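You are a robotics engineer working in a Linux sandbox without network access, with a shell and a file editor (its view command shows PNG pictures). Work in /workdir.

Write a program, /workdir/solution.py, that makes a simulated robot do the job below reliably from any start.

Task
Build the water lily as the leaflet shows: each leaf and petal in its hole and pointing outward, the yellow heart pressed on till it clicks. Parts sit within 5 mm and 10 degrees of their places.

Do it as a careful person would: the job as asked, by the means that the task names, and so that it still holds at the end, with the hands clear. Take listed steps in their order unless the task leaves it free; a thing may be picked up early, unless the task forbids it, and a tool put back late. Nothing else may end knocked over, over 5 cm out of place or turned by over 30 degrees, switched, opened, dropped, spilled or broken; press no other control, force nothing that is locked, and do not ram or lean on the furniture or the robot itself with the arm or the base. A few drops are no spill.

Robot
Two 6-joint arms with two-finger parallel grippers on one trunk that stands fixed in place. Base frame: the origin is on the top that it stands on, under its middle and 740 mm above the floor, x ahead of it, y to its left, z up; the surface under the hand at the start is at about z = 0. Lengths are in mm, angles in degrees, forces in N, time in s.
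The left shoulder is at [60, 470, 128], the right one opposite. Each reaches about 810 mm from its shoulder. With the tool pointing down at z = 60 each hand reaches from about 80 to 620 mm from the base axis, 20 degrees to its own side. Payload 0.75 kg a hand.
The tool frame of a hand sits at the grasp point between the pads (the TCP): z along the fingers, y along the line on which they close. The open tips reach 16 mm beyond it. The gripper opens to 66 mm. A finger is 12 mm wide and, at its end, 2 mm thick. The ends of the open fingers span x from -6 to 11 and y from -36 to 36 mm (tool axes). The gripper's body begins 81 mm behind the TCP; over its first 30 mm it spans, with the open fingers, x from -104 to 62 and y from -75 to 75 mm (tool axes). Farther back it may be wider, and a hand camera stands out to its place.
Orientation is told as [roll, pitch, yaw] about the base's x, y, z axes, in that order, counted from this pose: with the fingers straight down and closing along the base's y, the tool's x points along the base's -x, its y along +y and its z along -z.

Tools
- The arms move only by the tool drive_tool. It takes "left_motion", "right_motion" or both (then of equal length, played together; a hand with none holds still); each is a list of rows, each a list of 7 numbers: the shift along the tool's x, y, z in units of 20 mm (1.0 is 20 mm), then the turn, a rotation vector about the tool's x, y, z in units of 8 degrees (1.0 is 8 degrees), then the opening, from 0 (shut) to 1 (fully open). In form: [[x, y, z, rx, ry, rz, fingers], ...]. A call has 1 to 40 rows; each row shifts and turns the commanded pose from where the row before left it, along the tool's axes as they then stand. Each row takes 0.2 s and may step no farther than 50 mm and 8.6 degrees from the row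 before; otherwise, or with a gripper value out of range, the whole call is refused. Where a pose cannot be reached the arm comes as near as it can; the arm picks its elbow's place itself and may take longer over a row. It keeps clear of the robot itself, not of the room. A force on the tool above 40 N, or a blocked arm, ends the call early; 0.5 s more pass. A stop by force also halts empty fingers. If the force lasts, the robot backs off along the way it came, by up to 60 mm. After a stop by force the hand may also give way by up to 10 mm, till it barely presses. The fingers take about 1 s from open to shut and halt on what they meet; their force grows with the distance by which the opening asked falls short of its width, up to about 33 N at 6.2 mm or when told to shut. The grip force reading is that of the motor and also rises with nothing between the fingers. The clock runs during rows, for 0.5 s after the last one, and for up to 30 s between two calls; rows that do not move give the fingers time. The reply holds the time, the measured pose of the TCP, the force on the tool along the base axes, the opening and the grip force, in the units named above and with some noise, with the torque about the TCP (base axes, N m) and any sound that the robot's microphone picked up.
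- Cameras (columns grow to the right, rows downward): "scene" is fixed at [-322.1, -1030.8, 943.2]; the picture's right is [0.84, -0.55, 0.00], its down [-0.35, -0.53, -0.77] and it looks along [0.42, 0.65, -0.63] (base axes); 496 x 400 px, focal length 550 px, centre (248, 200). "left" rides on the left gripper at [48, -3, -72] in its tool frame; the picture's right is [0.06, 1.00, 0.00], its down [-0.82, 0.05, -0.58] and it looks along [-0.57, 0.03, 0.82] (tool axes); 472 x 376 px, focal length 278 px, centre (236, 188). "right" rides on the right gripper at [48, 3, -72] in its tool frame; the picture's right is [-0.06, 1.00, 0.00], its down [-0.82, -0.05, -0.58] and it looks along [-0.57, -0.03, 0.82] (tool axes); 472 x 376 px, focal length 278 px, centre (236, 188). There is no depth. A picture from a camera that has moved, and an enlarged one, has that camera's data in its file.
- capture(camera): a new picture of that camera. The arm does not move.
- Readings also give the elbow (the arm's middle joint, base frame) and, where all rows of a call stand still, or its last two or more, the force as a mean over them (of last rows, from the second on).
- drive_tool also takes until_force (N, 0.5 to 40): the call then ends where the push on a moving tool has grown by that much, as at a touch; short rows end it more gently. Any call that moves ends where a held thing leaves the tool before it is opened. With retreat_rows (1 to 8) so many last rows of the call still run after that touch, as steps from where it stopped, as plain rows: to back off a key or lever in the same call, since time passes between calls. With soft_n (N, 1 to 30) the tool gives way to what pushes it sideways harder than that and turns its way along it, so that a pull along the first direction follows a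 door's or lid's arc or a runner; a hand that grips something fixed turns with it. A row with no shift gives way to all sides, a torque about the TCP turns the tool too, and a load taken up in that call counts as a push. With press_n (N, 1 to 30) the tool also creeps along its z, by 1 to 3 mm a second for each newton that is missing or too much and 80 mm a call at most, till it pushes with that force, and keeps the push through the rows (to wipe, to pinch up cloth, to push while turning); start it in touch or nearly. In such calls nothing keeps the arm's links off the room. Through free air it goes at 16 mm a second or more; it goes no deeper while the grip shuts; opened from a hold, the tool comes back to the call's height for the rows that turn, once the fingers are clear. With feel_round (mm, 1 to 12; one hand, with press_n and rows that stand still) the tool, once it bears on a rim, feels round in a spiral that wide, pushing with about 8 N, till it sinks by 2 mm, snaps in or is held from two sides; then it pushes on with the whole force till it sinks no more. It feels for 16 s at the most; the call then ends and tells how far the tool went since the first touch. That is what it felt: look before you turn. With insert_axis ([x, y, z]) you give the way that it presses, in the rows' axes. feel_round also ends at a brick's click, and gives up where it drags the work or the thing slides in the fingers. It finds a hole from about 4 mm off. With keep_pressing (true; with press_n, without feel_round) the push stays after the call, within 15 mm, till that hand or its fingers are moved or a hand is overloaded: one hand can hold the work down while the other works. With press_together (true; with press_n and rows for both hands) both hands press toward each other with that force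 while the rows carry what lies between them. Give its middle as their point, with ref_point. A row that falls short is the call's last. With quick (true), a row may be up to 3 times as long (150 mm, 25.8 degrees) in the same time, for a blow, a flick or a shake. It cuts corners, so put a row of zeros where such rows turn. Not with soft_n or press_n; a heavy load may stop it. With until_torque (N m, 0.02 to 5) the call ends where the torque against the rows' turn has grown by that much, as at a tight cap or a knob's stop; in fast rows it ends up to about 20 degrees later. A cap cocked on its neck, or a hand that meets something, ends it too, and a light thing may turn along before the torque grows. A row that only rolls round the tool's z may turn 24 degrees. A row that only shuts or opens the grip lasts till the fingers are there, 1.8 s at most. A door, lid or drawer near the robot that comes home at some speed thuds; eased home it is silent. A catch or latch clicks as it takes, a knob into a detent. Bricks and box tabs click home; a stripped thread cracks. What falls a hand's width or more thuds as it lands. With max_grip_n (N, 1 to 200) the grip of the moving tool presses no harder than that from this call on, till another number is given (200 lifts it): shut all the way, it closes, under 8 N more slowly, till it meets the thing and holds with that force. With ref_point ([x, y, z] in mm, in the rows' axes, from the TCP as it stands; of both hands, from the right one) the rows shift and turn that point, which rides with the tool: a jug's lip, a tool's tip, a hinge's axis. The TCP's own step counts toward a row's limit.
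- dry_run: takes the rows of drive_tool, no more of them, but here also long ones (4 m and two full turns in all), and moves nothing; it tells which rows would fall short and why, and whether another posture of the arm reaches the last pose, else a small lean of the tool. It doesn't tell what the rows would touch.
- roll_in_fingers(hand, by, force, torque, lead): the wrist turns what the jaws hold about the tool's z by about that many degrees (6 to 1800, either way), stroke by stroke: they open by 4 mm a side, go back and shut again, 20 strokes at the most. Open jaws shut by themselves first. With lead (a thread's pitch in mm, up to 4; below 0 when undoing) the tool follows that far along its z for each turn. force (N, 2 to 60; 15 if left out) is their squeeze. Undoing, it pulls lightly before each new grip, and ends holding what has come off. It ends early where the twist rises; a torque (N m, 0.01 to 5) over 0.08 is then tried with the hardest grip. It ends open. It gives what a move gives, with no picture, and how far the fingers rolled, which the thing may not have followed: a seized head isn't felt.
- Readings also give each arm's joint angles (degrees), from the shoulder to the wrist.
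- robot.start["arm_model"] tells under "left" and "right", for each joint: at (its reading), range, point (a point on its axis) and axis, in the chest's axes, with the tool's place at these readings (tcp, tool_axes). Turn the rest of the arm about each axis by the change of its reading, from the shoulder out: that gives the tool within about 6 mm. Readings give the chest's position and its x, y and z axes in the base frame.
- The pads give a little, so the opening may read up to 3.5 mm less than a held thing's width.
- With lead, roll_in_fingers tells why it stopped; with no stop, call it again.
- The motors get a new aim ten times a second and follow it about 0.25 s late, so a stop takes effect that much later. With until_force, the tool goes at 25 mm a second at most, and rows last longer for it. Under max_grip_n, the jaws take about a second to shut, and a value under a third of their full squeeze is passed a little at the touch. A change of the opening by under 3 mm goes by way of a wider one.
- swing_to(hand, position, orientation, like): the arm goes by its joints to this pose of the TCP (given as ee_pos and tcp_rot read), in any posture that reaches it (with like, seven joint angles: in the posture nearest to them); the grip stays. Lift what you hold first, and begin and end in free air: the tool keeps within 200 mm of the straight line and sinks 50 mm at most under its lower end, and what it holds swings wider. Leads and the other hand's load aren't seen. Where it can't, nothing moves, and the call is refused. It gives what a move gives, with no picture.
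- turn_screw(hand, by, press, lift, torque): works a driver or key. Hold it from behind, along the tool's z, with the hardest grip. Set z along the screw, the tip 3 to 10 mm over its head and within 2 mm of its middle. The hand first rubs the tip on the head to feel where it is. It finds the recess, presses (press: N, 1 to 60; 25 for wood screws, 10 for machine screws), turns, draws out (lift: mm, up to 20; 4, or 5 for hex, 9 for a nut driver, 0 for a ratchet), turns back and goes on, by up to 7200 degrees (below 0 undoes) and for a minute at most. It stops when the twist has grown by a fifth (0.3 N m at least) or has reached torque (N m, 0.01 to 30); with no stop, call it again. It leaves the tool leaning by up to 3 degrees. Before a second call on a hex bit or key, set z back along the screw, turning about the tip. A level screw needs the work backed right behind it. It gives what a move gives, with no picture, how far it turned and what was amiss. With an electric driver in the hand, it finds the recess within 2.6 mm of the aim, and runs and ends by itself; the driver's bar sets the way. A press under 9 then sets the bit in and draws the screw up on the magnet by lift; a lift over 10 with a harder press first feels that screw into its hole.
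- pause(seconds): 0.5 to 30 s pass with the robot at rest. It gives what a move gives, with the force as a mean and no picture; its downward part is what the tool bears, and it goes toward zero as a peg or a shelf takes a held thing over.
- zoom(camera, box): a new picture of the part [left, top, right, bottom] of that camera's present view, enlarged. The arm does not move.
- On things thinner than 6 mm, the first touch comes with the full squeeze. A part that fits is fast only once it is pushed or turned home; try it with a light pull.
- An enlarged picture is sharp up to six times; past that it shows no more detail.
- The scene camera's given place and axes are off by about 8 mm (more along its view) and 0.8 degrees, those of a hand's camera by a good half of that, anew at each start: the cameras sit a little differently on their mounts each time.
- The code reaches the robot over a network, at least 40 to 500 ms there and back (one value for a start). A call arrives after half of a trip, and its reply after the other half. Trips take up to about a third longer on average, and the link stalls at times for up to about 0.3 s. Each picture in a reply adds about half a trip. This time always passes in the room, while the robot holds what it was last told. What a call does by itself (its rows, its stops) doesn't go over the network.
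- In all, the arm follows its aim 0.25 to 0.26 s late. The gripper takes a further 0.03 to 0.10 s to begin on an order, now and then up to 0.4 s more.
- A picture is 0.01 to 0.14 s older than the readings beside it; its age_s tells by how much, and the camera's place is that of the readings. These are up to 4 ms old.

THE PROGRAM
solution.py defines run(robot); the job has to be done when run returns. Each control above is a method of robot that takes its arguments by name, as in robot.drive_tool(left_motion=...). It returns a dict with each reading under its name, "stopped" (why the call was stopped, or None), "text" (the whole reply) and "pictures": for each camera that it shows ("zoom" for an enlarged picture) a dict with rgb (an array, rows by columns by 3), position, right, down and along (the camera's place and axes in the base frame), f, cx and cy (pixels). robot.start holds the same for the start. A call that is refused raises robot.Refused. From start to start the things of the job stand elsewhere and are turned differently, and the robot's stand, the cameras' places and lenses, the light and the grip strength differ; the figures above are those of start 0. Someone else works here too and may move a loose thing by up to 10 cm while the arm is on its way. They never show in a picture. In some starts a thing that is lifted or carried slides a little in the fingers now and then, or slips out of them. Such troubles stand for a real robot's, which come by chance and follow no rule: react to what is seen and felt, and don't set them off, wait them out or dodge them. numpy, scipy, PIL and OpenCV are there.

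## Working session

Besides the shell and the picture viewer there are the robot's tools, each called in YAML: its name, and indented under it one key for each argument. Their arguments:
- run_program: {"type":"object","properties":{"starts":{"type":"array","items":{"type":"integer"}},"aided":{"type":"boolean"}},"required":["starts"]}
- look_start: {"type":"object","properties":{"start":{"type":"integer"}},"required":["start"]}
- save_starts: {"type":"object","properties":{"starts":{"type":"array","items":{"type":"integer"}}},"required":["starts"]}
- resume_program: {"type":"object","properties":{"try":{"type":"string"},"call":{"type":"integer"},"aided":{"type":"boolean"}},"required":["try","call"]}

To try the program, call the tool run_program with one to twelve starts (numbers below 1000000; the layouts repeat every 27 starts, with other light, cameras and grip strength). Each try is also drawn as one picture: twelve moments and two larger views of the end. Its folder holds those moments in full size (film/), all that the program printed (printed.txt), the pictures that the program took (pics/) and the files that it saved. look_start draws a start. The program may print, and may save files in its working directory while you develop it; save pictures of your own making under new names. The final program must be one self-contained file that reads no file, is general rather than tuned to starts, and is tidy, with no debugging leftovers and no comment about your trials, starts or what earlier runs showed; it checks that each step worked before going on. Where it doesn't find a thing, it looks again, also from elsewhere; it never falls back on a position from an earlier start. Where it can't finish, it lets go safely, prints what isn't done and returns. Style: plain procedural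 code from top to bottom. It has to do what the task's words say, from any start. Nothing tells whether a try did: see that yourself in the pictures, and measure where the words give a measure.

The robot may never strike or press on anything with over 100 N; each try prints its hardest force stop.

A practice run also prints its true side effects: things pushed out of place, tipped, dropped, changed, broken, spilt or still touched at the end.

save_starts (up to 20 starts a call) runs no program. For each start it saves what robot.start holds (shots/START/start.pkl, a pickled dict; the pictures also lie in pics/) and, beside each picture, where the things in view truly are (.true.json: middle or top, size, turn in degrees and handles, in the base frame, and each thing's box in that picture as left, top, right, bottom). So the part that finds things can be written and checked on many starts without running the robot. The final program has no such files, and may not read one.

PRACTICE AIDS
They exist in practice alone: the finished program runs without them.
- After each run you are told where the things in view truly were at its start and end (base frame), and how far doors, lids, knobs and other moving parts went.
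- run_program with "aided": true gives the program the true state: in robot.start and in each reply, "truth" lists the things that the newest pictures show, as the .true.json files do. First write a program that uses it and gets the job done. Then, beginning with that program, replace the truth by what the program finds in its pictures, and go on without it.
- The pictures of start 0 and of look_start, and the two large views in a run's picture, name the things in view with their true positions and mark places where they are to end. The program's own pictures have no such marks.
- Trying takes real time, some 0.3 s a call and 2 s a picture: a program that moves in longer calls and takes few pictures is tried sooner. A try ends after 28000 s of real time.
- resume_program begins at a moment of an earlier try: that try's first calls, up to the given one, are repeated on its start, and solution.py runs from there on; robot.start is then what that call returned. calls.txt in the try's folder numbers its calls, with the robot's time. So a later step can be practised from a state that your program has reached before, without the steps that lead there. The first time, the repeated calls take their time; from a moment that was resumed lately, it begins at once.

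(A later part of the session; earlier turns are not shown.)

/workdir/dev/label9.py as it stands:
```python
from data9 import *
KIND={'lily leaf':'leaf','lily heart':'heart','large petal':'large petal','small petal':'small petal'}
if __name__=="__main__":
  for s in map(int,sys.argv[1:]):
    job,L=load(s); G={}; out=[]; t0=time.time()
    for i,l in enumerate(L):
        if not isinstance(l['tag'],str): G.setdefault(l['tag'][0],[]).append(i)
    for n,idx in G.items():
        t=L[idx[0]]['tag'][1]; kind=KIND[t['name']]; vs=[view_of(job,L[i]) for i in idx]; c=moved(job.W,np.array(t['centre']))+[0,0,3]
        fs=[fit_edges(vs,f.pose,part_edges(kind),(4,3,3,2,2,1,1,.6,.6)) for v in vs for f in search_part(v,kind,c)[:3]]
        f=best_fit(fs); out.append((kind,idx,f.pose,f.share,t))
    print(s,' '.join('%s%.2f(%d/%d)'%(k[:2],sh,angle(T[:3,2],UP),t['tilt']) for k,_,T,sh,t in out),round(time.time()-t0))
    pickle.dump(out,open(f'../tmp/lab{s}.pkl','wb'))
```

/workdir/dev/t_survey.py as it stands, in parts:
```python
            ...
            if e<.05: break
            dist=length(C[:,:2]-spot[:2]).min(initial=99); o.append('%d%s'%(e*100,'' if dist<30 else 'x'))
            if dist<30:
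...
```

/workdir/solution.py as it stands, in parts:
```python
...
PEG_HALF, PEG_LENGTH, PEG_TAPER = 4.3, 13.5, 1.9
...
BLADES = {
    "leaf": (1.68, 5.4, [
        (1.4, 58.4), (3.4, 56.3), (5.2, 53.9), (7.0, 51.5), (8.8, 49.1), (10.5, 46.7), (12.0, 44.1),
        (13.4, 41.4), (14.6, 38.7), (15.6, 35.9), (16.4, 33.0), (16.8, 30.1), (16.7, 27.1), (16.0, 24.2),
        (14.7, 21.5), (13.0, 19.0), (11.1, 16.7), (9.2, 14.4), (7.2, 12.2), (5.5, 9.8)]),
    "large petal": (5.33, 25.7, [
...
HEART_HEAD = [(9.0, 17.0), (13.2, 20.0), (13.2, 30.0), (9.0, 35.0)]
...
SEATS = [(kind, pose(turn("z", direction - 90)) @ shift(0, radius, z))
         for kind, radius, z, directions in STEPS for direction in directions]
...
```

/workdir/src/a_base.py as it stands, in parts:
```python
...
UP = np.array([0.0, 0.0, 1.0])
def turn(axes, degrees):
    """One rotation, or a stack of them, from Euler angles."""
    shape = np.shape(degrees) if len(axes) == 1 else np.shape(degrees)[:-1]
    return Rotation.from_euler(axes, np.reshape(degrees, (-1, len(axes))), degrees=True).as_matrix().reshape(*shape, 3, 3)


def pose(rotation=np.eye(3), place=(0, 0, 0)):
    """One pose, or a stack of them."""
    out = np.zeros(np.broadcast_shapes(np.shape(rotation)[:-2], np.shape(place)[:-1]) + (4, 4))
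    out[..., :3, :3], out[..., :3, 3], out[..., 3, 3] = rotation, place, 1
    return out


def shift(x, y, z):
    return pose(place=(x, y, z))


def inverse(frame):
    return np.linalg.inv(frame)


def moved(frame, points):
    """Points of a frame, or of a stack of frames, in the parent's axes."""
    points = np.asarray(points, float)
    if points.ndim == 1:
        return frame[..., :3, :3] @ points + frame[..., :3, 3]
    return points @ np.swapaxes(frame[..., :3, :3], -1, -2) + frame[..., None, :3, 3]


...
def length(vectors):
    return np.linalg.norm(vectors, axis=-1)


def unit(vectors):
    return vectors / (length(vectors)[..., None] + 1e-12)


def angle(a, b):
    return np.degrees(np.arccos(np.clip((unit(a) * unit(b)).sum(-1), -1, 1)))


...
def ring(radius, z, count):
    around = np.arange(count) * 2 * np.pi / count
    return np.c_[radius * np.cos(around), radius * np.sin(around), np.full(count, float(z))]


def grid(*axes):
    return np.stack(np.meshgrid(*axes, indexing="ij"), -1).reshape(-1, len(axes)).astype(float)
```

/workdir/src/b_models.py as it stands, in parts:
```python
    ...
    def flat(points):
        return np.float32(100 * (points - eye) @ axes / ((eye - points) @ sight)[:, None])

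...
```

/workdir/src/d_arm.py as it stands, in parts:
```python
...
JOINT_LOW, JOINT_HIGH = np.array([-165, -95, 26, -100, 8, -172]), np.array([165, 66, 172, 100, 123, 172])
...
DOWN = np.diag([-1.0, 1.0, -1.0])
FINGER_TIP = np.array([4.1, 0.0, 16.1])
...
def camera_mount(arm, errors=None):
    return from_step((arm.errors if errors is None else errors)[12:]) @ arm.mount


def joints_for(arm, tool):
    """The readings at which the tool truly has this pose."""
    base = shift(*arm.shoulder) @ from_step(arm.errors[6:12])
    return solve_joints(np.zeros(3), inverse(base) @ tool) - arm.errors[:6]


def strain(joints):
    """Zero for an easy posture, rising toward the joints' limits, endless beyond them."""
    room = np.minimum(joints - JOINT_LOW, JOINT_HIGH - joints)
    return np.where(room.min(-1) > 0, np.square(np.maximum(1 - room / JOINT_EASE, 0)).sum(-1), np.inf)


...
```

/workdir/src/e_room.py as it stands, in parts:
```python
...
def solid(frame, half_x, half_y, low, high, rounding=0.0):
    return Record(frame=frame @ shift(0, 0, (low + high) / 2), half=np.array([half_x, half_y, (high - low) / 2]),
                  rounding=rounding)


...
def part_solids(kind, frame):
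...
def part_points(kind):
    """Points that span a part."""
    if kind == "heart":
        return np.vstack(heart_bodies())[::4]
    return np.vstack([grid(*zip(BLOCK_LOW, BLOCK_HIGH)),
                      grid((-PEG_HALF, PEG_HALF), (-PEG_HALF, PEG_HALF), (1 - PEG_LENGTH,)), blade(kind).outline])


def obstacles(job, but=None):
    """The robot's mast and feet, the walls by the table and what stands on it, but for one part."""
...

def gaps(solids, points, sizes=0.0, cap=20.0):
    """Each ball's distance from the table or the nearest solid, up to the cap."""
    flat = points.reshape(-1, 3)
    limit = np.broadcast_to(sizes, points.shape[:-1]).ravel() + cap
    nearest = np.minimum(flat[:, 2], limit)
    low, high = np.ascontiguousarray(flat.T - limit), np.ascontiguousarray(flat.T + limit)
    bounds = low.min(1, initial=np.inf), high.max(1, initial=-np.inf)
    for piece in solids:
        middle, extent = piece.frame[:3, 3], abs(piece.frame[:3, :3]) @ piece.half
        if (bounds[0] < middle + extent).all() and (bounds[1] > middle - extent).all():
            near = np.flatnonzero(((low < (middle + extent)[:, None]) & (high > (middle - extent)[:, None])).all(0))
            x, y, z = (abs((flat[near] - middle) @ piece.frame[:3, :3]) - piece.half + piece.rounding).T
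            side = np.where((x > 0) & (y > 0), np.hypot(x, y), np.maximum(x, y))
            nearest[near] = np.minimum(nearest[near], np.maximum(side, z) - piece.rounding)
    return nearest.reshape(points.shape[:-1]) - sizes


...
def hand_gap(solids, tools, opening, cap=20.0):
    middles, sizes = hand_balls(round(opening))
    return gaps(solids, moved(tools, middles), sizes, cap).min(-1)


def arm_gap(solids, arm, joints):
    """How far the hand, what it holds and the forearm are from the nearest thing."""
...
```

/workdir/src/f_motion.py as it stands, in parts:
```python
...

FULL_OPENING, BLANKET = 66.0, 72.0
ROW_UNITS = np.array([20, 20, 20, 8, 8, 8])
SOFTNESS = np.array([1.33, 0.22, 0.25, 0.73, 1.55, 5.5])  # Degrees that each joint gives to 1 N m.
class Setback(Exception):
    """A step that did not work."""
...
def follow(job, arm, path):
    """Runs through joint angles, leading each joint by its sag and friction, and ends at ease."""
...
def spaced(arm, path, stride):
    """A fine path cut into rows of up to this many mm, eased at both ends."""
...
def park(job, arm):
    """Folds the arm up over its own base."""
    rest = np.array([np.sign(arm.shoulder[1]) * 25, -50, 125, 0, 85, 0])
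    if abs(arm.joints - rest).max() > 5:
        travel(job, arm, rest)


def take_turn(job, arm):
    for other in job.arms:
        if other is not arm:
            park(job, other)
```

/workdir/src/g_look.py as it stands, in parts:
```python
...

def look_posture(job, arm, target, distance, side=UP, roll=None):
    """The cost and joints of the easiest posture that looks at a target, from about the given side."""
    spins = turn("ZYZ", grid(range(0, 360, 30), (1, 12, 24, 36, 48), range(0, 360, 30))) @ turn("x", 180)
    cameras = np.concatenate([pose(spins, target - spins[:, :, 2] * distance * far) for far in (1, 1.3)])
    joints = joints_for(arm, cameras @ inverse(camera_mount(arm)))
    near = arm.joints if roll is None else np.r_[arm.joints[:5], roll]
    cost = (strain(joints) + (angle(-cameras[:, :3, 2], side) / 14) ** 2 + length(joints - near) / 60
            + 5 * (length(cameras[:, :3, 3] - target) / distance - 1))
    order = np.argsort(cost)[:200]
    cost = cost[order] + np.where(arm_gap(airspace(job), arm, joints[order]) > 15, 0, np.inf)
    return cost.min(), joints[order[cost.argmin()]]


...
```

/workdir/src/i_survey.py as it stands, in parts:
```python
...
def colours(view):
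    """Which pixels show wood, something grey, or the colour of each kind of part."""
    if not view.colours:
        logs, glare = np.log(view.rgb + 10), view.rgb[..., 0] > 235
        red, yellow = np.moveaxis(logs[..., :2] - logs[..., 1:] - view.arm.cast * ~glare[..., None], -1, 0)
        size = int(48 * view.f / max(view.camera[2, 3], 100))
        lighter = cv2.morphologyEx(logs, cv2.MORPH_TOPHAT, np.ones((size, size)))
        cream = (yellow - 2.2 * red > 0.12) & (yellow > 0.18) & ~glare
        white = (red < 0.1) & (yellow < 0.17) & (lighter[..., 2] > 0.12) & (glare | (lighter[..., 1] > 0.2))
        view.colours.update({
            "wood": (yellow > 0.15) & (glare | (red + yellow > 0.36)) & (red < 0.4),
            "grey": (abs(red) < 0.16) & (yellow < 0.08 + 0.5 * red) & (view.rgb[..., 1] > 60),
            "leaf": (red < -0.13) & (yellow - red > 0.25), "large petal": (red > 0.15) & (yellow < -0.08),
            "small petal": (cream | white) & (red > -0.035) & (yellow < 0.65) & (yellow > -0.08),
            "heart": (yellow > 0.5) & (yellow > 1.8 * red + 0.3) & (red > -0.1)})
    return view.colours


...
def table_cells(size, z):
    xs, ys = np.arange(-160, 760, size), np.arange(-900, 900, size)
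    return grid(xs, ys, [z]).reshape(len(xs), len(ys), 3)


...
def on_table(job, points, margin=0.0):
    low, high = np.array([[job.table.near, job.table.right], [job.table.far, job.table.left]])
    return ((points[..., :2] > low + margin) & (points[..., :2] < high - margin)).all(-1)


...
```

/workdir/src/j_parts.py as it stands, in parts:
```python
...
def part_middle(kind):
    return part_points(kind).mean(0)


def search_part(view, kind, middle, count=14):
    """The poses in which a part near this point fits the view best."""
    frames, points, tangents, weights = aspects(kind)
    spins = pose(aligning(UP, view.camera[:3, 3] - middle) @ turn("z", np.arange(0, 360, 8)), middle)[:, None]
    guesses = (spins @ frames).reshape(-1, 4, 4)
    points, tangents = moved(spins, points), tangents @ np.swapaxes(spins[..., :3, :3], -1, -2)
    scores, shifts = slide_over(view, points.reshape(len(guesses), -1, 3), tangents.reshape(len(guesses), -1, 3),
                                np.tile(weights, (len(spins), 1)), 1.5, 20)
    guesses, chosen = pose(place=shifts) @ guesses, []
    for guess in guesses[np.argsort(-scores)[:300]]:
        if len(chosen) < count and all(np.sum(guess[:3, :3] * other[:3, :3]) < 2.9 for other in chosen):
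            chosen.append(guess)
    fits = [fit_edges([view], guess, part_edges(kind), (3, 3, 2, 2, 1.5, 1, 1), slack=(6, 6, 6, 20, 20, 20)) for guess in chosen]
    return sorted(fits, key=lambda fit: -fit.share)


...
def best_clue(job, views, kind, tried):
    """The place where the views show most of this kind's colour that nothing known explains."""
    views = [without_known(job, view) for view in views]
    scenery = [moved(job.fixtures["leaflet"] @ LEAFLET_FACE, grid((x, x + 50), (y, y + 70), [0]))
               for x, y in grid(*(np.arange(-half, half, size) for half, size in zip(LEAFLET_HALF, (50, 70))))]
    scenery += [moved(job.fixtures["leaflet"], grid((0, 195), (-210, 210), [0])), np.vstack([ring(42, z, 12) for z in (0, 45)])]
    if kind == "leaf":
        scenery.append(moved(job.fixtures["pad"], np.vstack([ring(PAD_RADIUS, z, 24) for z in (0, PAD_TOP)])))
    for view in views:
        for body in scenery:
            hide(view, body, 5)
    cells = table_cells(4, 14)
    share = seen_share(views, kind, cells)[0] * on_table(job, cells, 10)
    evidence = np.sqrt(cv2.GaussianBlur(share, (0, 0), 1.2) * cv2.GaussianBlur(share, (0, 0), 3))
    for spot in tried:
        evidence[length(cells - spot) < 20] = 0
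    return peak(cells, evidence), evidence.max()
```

```bash
cd /workdir; python - <<'EOF'
import re
def sub(f,a,b):
    t=open(f).read(); assert t.count(a)==1,(f,a,t.count(a)); open(f,'w').write(t.replace(a,b))
def between(f,a,b,new):
    t=open(f).read(); i=t.index(a); j=t.index(b,i) if b else len(t); open(f,'w').write(t[:i]+new+t[j:])
open('dev/ed.py','w').write('''import glob,re
def _files(): return sorted(glob.glob('/workdir/src/*.py'))
def sub(a,b):
    hits=[f for f in _files() if a in open(f).read()]; assert len(hits)==1,(a,hits)
    t=open(hits[0]).read(); assert t.count(a)==1,(a,t.count(a)); open(hits[0],'w').write(t.replace(a,b))
def _span(name):
    for f in _files():
        t=open(f).read(); m=re.search(r'^(@lru_cache\\n)?def %s\\(.*?(?=\\n\\n\\n|\\s*\\Z)'%name,t,re.S|re.M)
        if m: return f,t,m
    raise KeyError(name)
def put(name,new):
    f,t,m=_span(name); open(f,'w').write(re.sub(r'\\n{4,}','\\n\\n\\n',t[:m.start()]+new.strip('\\n')+t[m.end():]))
def after(name,new):
    f,t,m=_span(name); open(f,'w').write(t[:m.end()]+'\\n\\n\\n'+new.strip('\\n')+t[m.end():])
if __name__=="__main__":
    import sys
    for n in sys.argv[1:]: print(_span(n)[2].group(0)+'\\n')
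''')
EOF
cd dev; python - <<'EOF'
from ed import *
put('travel','''
def reared(arm, joints):
    """The posture raised at the shoulder till the hand is over everything loose on the table."""
    postures = joints - np.outer(np.arange(0, 45, 0.5), [0, 1, 0, 0, 0, 0])
    return postures[np.argmax(arm_gap([BLANKET], arm, postures) > 12)]


def travel(job, arm, goal):
    """Takes the arm to a posture through free air, rearing up on the way as far as it has to."""
    start, end, share = reared(arm, arm.joints), reared(arm, goal), np.linspace(0, 1, 41)[:, None]
    hump = np.minimum(5 * np.minimum(share, 1 - share), 1)
    paths = np.clip([start + (end - start) * share + hump * [0, -rear, fold * rear, 0, 0, 0]
                     for rear in (0, 2, 5, 10, 20, 35, 50) for fold in (0.3, 1)], JOINT_LOW - 2, JOINT_HIGH + 2)
    gap = arm_gap([BLANKET] + obstacles(job), arm, paths)
    wanted = np.minimum(np.where(share < 0.5, gap[0, 0], gap[0, -1]) - 3, 10) * (1 - hump) + 10 * hump
    path = paths[np.argmin(np.maximum(wanted.T - gap, 0).sum(1))]
    legs = [(np.linspace(arm.joints, start), 20), (path, 36), (np.linspace(end, goal), 20)]
    follow(job, arm, np.vstack([spaced(arm, leg, stride) for leg, stride in legs if abs(leg[0] - leg[-1]).max() > 1] + [goal]))
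''')
sub('FULL_OPENING, BLANKET = 66.0, 72.0','FULL_OPENING = 66.0')
put('airspace','')
after('drum','BLANKET = solid(pose(), 2000, 2000, 0, 72)  # Nothing of the kit stands higher.')
sub('''    rest = np.array([np.sign(arm.shoulder[1]) * 25, -50, 125, 0, 85, 0])
    if abs(arm.joints - rest).max() > 5:
        travel(job, arm, rest)''','''    if abs(arm.joints - PARKED).max() > 5:
        travel(job, arm, PARKED)''')
sub('ROW_UNITS = np','PARKED = np.array([0.0, -50, 125, 0, 85, 0])\nROW_UNITS = np')
put('look_posture','''
def look_posture(job, arm, target, distance, side, apart, roll):
    """The cost and joints of the easiest posture that looks at a target from so many degrees off a side."""
    spins = turn("ZYZ", grid(range(0, 360, 30), (1, 12, 24, 36, 48), range(0, 360, 30))) @ turn("x", 180)
    cameras = np.concatenate([pose(spins, target - spins[:, :, 2] * distance * far) for far in (1, 1.3)])
    joints = joints_for(arm, cameras @ inverse(camera_mount(arm)))
    near = arm.joints if roll is None else np.r_[arm.joints[:5], roll]
    cost = (strain(joints) + ((angle(-cameras[:, :3, 2], side) - apart) / 14) ** 2 + length(joints - near) / 60
            + 5 * (length(cameras[:, :3, 3] - target) / distance - 1))
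    order = np.argsort(cost)[:200]
    cost = cost[order] + np.where(arm_gap([BLANKET] + obstacles(job), arm, joints[order]) > 15, 0, np.inf)
    return Record(arm=arm, cost=cost.min(), joints=joints[order[cost.argmin()]])
''')
put('look_at','''
def cheapest(plans):
    return min(plans, key=lambda plan: plan.cost, default=Record(cost=np.inf))


def look_at(job, arms, target, distance, side=UP, apart=0, roll=None):
    """Points the camera of the best placed empty hand at a target. Gives that arm, or None."""
    plan = cheapest(look_posture(job, arm, target, distance, side, apart, roll) for arm in arms if not arm.held)
    if np.isinf(plan.cost):
        return None
    take_turn(job, plan.arm)
    plan.arm.grip = FULL_OPENING
    travel(job, plan.arm, plan.joints)
    return plan.arm
''')
sub('''(red > -0.035) & (yellow < 0.65) & (yellow > -0.08),''','''(red > -0.035) & (yellow < 0.65) & (yellow > -0.08) & (view.rgb[..., 1] > 90),''')
sub('''np.vstack([ring(42, z, 12) for z in (0, 45)])]''','''np.vstack([ring(42, z, 12) for z in (0, 45)])]
    scenery += [ring(95, 20, 12) + arm.shoulder * [1, 1, 0] for arm in job.arms]''')
sub('1.5, 20)','1.5, 26)')
EOF
cat > ../src/k_plan.py <<'EOF'
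# ---------------------------------------------------------------- planning a move
# A grasp is the tool's pose in the part's frame. Plans are weighed by a cost: zero for an easy,
# upright hand with room round it, endless for what cannot be done.

BITE, FINGER_ROOM, STAND_OFF = 2.5, 9.0, 26.0
RELAY_COST = 7.0
RESTING_TILT = {"leaf": 20, "large petal": 39, "small petal": 60, "heart": 0}


@lru_cache
def grasps(kind):
    """Grasps across the heart's head, or across a block's sides, or from its top to the peg's end."""
    hand = pose(DOWN) @ shift(-FINGER_TIP[0], 0, BITE - FINGER_TIP[2])
    if kind == "heart":
        return pose(turn("ZY", grid(range(0, 360, 20), range(-180, 180, 15))), (0, 0, 26.5)) @ hand
    leans = np.arange(BLADES[kind][1] - 42, 225, 5)
    sides = pose(turn("XZ", grid(leans, (90, 270))), BLOCK_HIGH * UP / 2)
    ends = pose(turn("ZYZ", grid(range(160, 381, 10), [90], (90, 270))), (BLOCK_HIGH - PEG_LENGTH) * UP / 2)
    return np.concatenate([sides, ends]) @ hand


def endwise(grasp):
    return abs(grasp[..., 2, 1]) > 0.5


def held_width(kind, grasp):
    across = 2 * (HEART_HEAD[1][0] if kind == "heart" else BLOCK_HIGH[0])
    return np.where(endwise(grasp), BLOCK_HIGH[2] + PEG_LENGTH, across)


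def reach_costs(job, arm, part, places, holds):
    """The cost of the hand being at the part, for each of its places (rows) and grasps (columns)."""
    tools = places[:, None] @ holds
    lean = angle(tools[..., :3, 2], -UP)
    costs = np.where(lean < 68, (lean / 30) ** 2, np.inf)
    for near in (tools @ shift(0, 0, -STAND_OFF), shift(0, 0, STAND_OFF) @ tools, tools):
        possible = np.isfinite(costs)
        costs[possible] += strain(joints_for(arm, near[possible]))
    widths, solids = held_width(part.kind, holds), obstacles(job, part)
    for width in np.unique(widths):
        some = np.isfinite(costs) & (widths == width)
        gap = np.minimum(*(hand_gap(solids, tools[some] @ shift(0, 0, -back), width + FINGER_ROOM, 6) for back in (0, STAND_OFF)))
        costs[some] += np.where(gap > -3, ((6 - gap) / 3) ** 3, np.inf)
    return costs


def seating(job, arm, part, holds):
    """The open seats for a part, their poses on the pad, and the cost of each with each grasp."""
    spins = pose(turn("z", range(0, 360, 20) if part.kind == "heart" else [0]))
    seats, frames = map(np.array, zip(*[(seat, frame @ spin) for seat, (kind, frame) in enumerate(SEATS)
                                        if kind == part.kind and seat not in job.filled for spin in spins]))
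    places = job.fixtures["pad"] @ frames
    loose = [piece for other in job.parts if other is not part for piece in part_solids(other.kind, other.pose)]
    covered = gaps(loose, moved(places, part_points(part.kind))).min(-1) < 1
    costs = reach_costs(job, arm, part, places, holds) + 30 * covered[:, None]
    return Record(seats=seats, frames=frames, costs=np.where(endwise(holds), np.inf, costs))


def resting_places(job, part):
    """Poses in which the part could lie on free table, and the cost of seating it from there."""
    spots = table_cells(25, 0).reshape(-1, 3)
    spots = spots[on_table(job, spots, 130)]
    room = gaps(obstacles(job, part), spots + 5 * UP, cap=70, floor=False)
    order = np.argsort(abs(spots[:, 1]) / 10 - room)
    spots = np.vstack([spots[order[:40]], spots[order[40:][room[order[40:]] > 60][::8]]])
    lying = pose(turn("XY", [-RESTING_TILT[part.kind], 0])) @ shift(*-part_middle(part.kind) / 2)
    places = set_down(part, (pose(turn("z", range(0, 360, 30)), spots[:, None]) @ lying).reshape(-1, 4, 4), 0)
    onward = np.full(len(places), 3 * RELAY_COST)
    for arm in job.arms:
        seat_costs = seating(job, arm, part, grasps(part.kind)).costs.min(0)
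        best = np.argsort(seat_costs)[:16]
        onward = np.minimum(onward, (reach_costs(job, arm, part, places, grasps(part.kind)[best]) + seat_costs[best]).min(1))
    room = gaps(obstacles(job, part), moved(places, part_points(part.kind)), cap=30, floor=False).min(-1)
    return places, onward + ((30 - room) / 12) ** 3


def set_down(part, places, drop):
    """The poses moved up or down till the part is this far over the table."""
    lowest = moved(places, part_points(part.kind))[..., 2].min(-1)
    return pose(place=(drop - lowest)[..., None] * UP) @ places


def laying_down(job, arm, part, grasp, rests):
    """Where best to let go of a part, so that it lies, or tips over, into a better pose."""
    places, onward = rests
    upward = -(places @ grasp)[:, :3, 2]
    axes, plans = unit(np.cross(upward, UP)), [Record(cost=np.inf)]
    for tip, drop in grid(np.arange(0, angle(upward[0], UP) + 1, 10), (0, 8, 16)):
        costs = onward + (tip / 12) ** 2 + (drop / 7) ** 2
        some = costs < cheapest(plans).cost
        if some.any() and angle(upward[0], UP) - tip < 68:
            tipped = Rotation.from_rotvec(axes[some] * tip, degrees=True).as_matrix() @ places[some, :3, :3]
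            tipped = set_down(part, pose(tipped, places[some, :3, 3]), drop + 1)
            costs = costs[some] + reach_costs(job, arm, part, tipped, grasp[None])[:, 0]
            plans.append(Record(cost=costs.min(), pose=tipped[costs.argmin()]))
    return cheapest(plans)


def plan_pick(job, kind):
    """Chooses part, arm and grasp: straight to a seat if that is easy, else by way of the table."""
    holds, picks, plans = grasps(kind), [], []
    for arm in job.arms:
        for part in job.parts:
            if part.kind == kind:
                costs = reach_costs(job, arm, part, part.pose[None], holds)[0] + job.setbacks * job.dice.random(len(holds))
                whole = costs + seating(job, arm, part, holds).costs.min(0)
                picks.append(Record(cost=costs.min(), costs=costs, arm=arm, part=part))
                plans.append(Record(cost=whole.min(), arm=arm, part=part, grasp=holds[whole.argmin()]))
    if cheapest(plans).cost > cheapest(picks).cost + RELAY_COST:
        part = cheapest(picks).part
        rests = resting_places(job, part)
        awkward = (np.maximum(angle(-holds[:, :3, 2], turn("x", RESTING_TILT[kind]) @ UP) - 45, 0) / 12) ** 2
        for pick in picks:
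            for i in np.argsort(pick.costs + awkward)[:6]:
                if pick.part is part and np.isfinite(pick.costs[i]):
                    cost = pick.costs[i] + RELAY_COST + laying_down(job, pick.arm, part, holds[i], rests).cost
                    plans.append(Record(cost=cost, arm=pick.arm, part=part, grasp=holds[i]))
    if np.isinf(cheapest(plans).cost):
        raise Setback(f"no {kind} can be picked up")
    return cheapest(plans)
EOF
python - <<'EOF'
from ed import *
sub('def gaps(solids, points, sizes=0.0, cap=20.0):','def gaps(solids, points, sizes=0.0, cap=20.0, floor=True):')
sub('nearest = np.minimum(flat[:, 2], limit)','nearest = np.minimum(flat[:, 2] if floor else np.inf, limit)')
sub('limit = np.broadcast_to(sizes, points.shape[:-1]).ravel() + cap','limit = np.broadcast_to(sizes, points.shape[:-1]).ravel() + float(cap)')
EOF
(python label9.py 108 111 114 > ../tmp/o1 2>&1 &) ; python t_survey.py 108 114 119 123; cat ../tmp/o1
```

```text
108 pad [14] boards [12, 28, 282] [-70, 730, -850, 610] [[615.0, 510.0]] [ 626. -175.] -92 [([623.0, -188.0], -90.0)] 2.0
    | 87 83 58 | 89 89 88 87 38 | 75 74x 63 61x 60 59 54x | 64 25x 5
114 pad [5] boards [2, 7, 215] [-70, 700, -690, 770] [[615.0, 660.0]] [615. 102.] -88 [([615.0, 105.0], -88.0)] 1.9
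    | 85 83 17x | 89 89 86 85 83 77x 76x | 87x 78x 74 73x 70 69x 68 | 68 20x
119 pad [16] boards [12, 19] [-120, 680, -690, 770] [[565.0, 660.0]] [575.  30.] -93 [([575.0, 32.0], -92.0)] 1.5
    | 89 83 38 | 91 89 86 85 85 76x 74x | 77 74 73 71x 65 57x 55 | 68
123 pad [12] boards [5, 10, 394] [-70, 690, -650, 820] [[615.0, 710.0]] [629.  36.] -93 [] 1.6
    | 86 83 28 6 | 89 87 85 84 81 | 81x 75 68x 68 65 62 60x | 66 8
108 la0.92(39/39) he0.93(0/0) la0.91(38/39) la0.89(39/39) la0.75(90/90) sm0.83(59/60) sm0.87(60/60) sm0.65(52/53) le0.87(19/20) le0.66(89/90) 21
111 la0.92(46/46) he0.93(0/0) la0.90(39/39) la0.92(38/39) sm0.86(59/60) sm0.88(59/60) sm0.53(50/53) le0.84(19/20) sm0.67(147/146) 18
114 la0.93(39/39) he0.92(0/0) la0.94(39/39) la0.85(39/39) sm0.88(59/60) le0.80(174/174) sm0.87(59/60) le0.92(27/28) sm0.74(146/146) 21
```

```bash
cd /workdir/dev; sed -i "s/'' if dist<30 else 'x'/'' if dist<30 else 'x(%d,%d)'%tuple(spot[:2])/" t_survey.py; (python t_survey.py 108 111 114 116 117 118 > ../tmp/o1 2>&1 &) ; python t_survey.py 119 120 121 123 127 134 | grep '|'; sleep 5; grep '|' ../tmp/o1
```

```text
    | 89 83 38 | 91 89 86 85 85 76x(572,-572) 74x(636,-588) | 77 74 73 71x(-8,160) 65 57x(540,-540) 55 | 68
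    | 87 86 83 | 88 86 86 85 38 | 80 76 75 70x(580,-548) 65 61 59x(572,-528) | 67
    | 85 83 83 | 90 88 88 86 71x(628,-636) 66x(628,-616) 53 | 76 74x(580,-624) 73x(588,-664) 69 66 66 60 | 79 11
    | 86 83 28 6 | 89 87 85 84 81 | 81x(572,-524) 75 68x(580,-564) 68 65 62 60x(568,-544) | 66 8
    | 88 86 81 | 91 90 90 19x(612,-560) 14x(624,-576) 13 8x(640,-560) | 89x(500,296) 85 85x(576,-524) 71x(580,-504) 70 68 68 | 70 8x(196,-4)
    | 88 88 25 | 90 86 86 81 76 5x(260,500) | 83x(596,-560) 70 68 67 60 57x(616,-564) 49x(620,288) | 73 24x(612,280)
    | 87 83 58 | 89 89 88 87 38 | 75 74x(568,-720) 63 61x(584,-692) 60 59 54x(564,-740) | 64 25x(484,-268) 5
    | 88 84 84 5 | 90 89 88 88 85 | 83 76 75x(580,-548) 70 67x(592,-564) 65x(576,-528) 64 | 8
    | 85 83 17x(500,-204) | 89 89 86 85 83 77x(636,-592) 76x(652,-604) | 87x(584,-560) 78x(512,-164) 74 73x(572,-576) 70 69x(584,-608) 68 | 68 20x(312,-444)
    | 87 85 83 | 91 89 88 88 86 73x(560,-548) 60x(564,-528) | 84x(528,-504) 84 82 80 79 72x(540,-488) 64x(516,-520) | 58 10
    | 85 83 46 17 | 89 89 89 88 86 44x(556,-496) 29x(552,-476) | 84 79 78 74x(520,-464) 69x(528,-444) 66x(520,-484) 63x(532,-512) | 73 18x(372,-12) 12
    | 85 82 81 | 88 88 88 87 19 | 77x(520,-92) 63x(520,-112) 61x(520,-72) 58 53 53 52 | 74 6
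```

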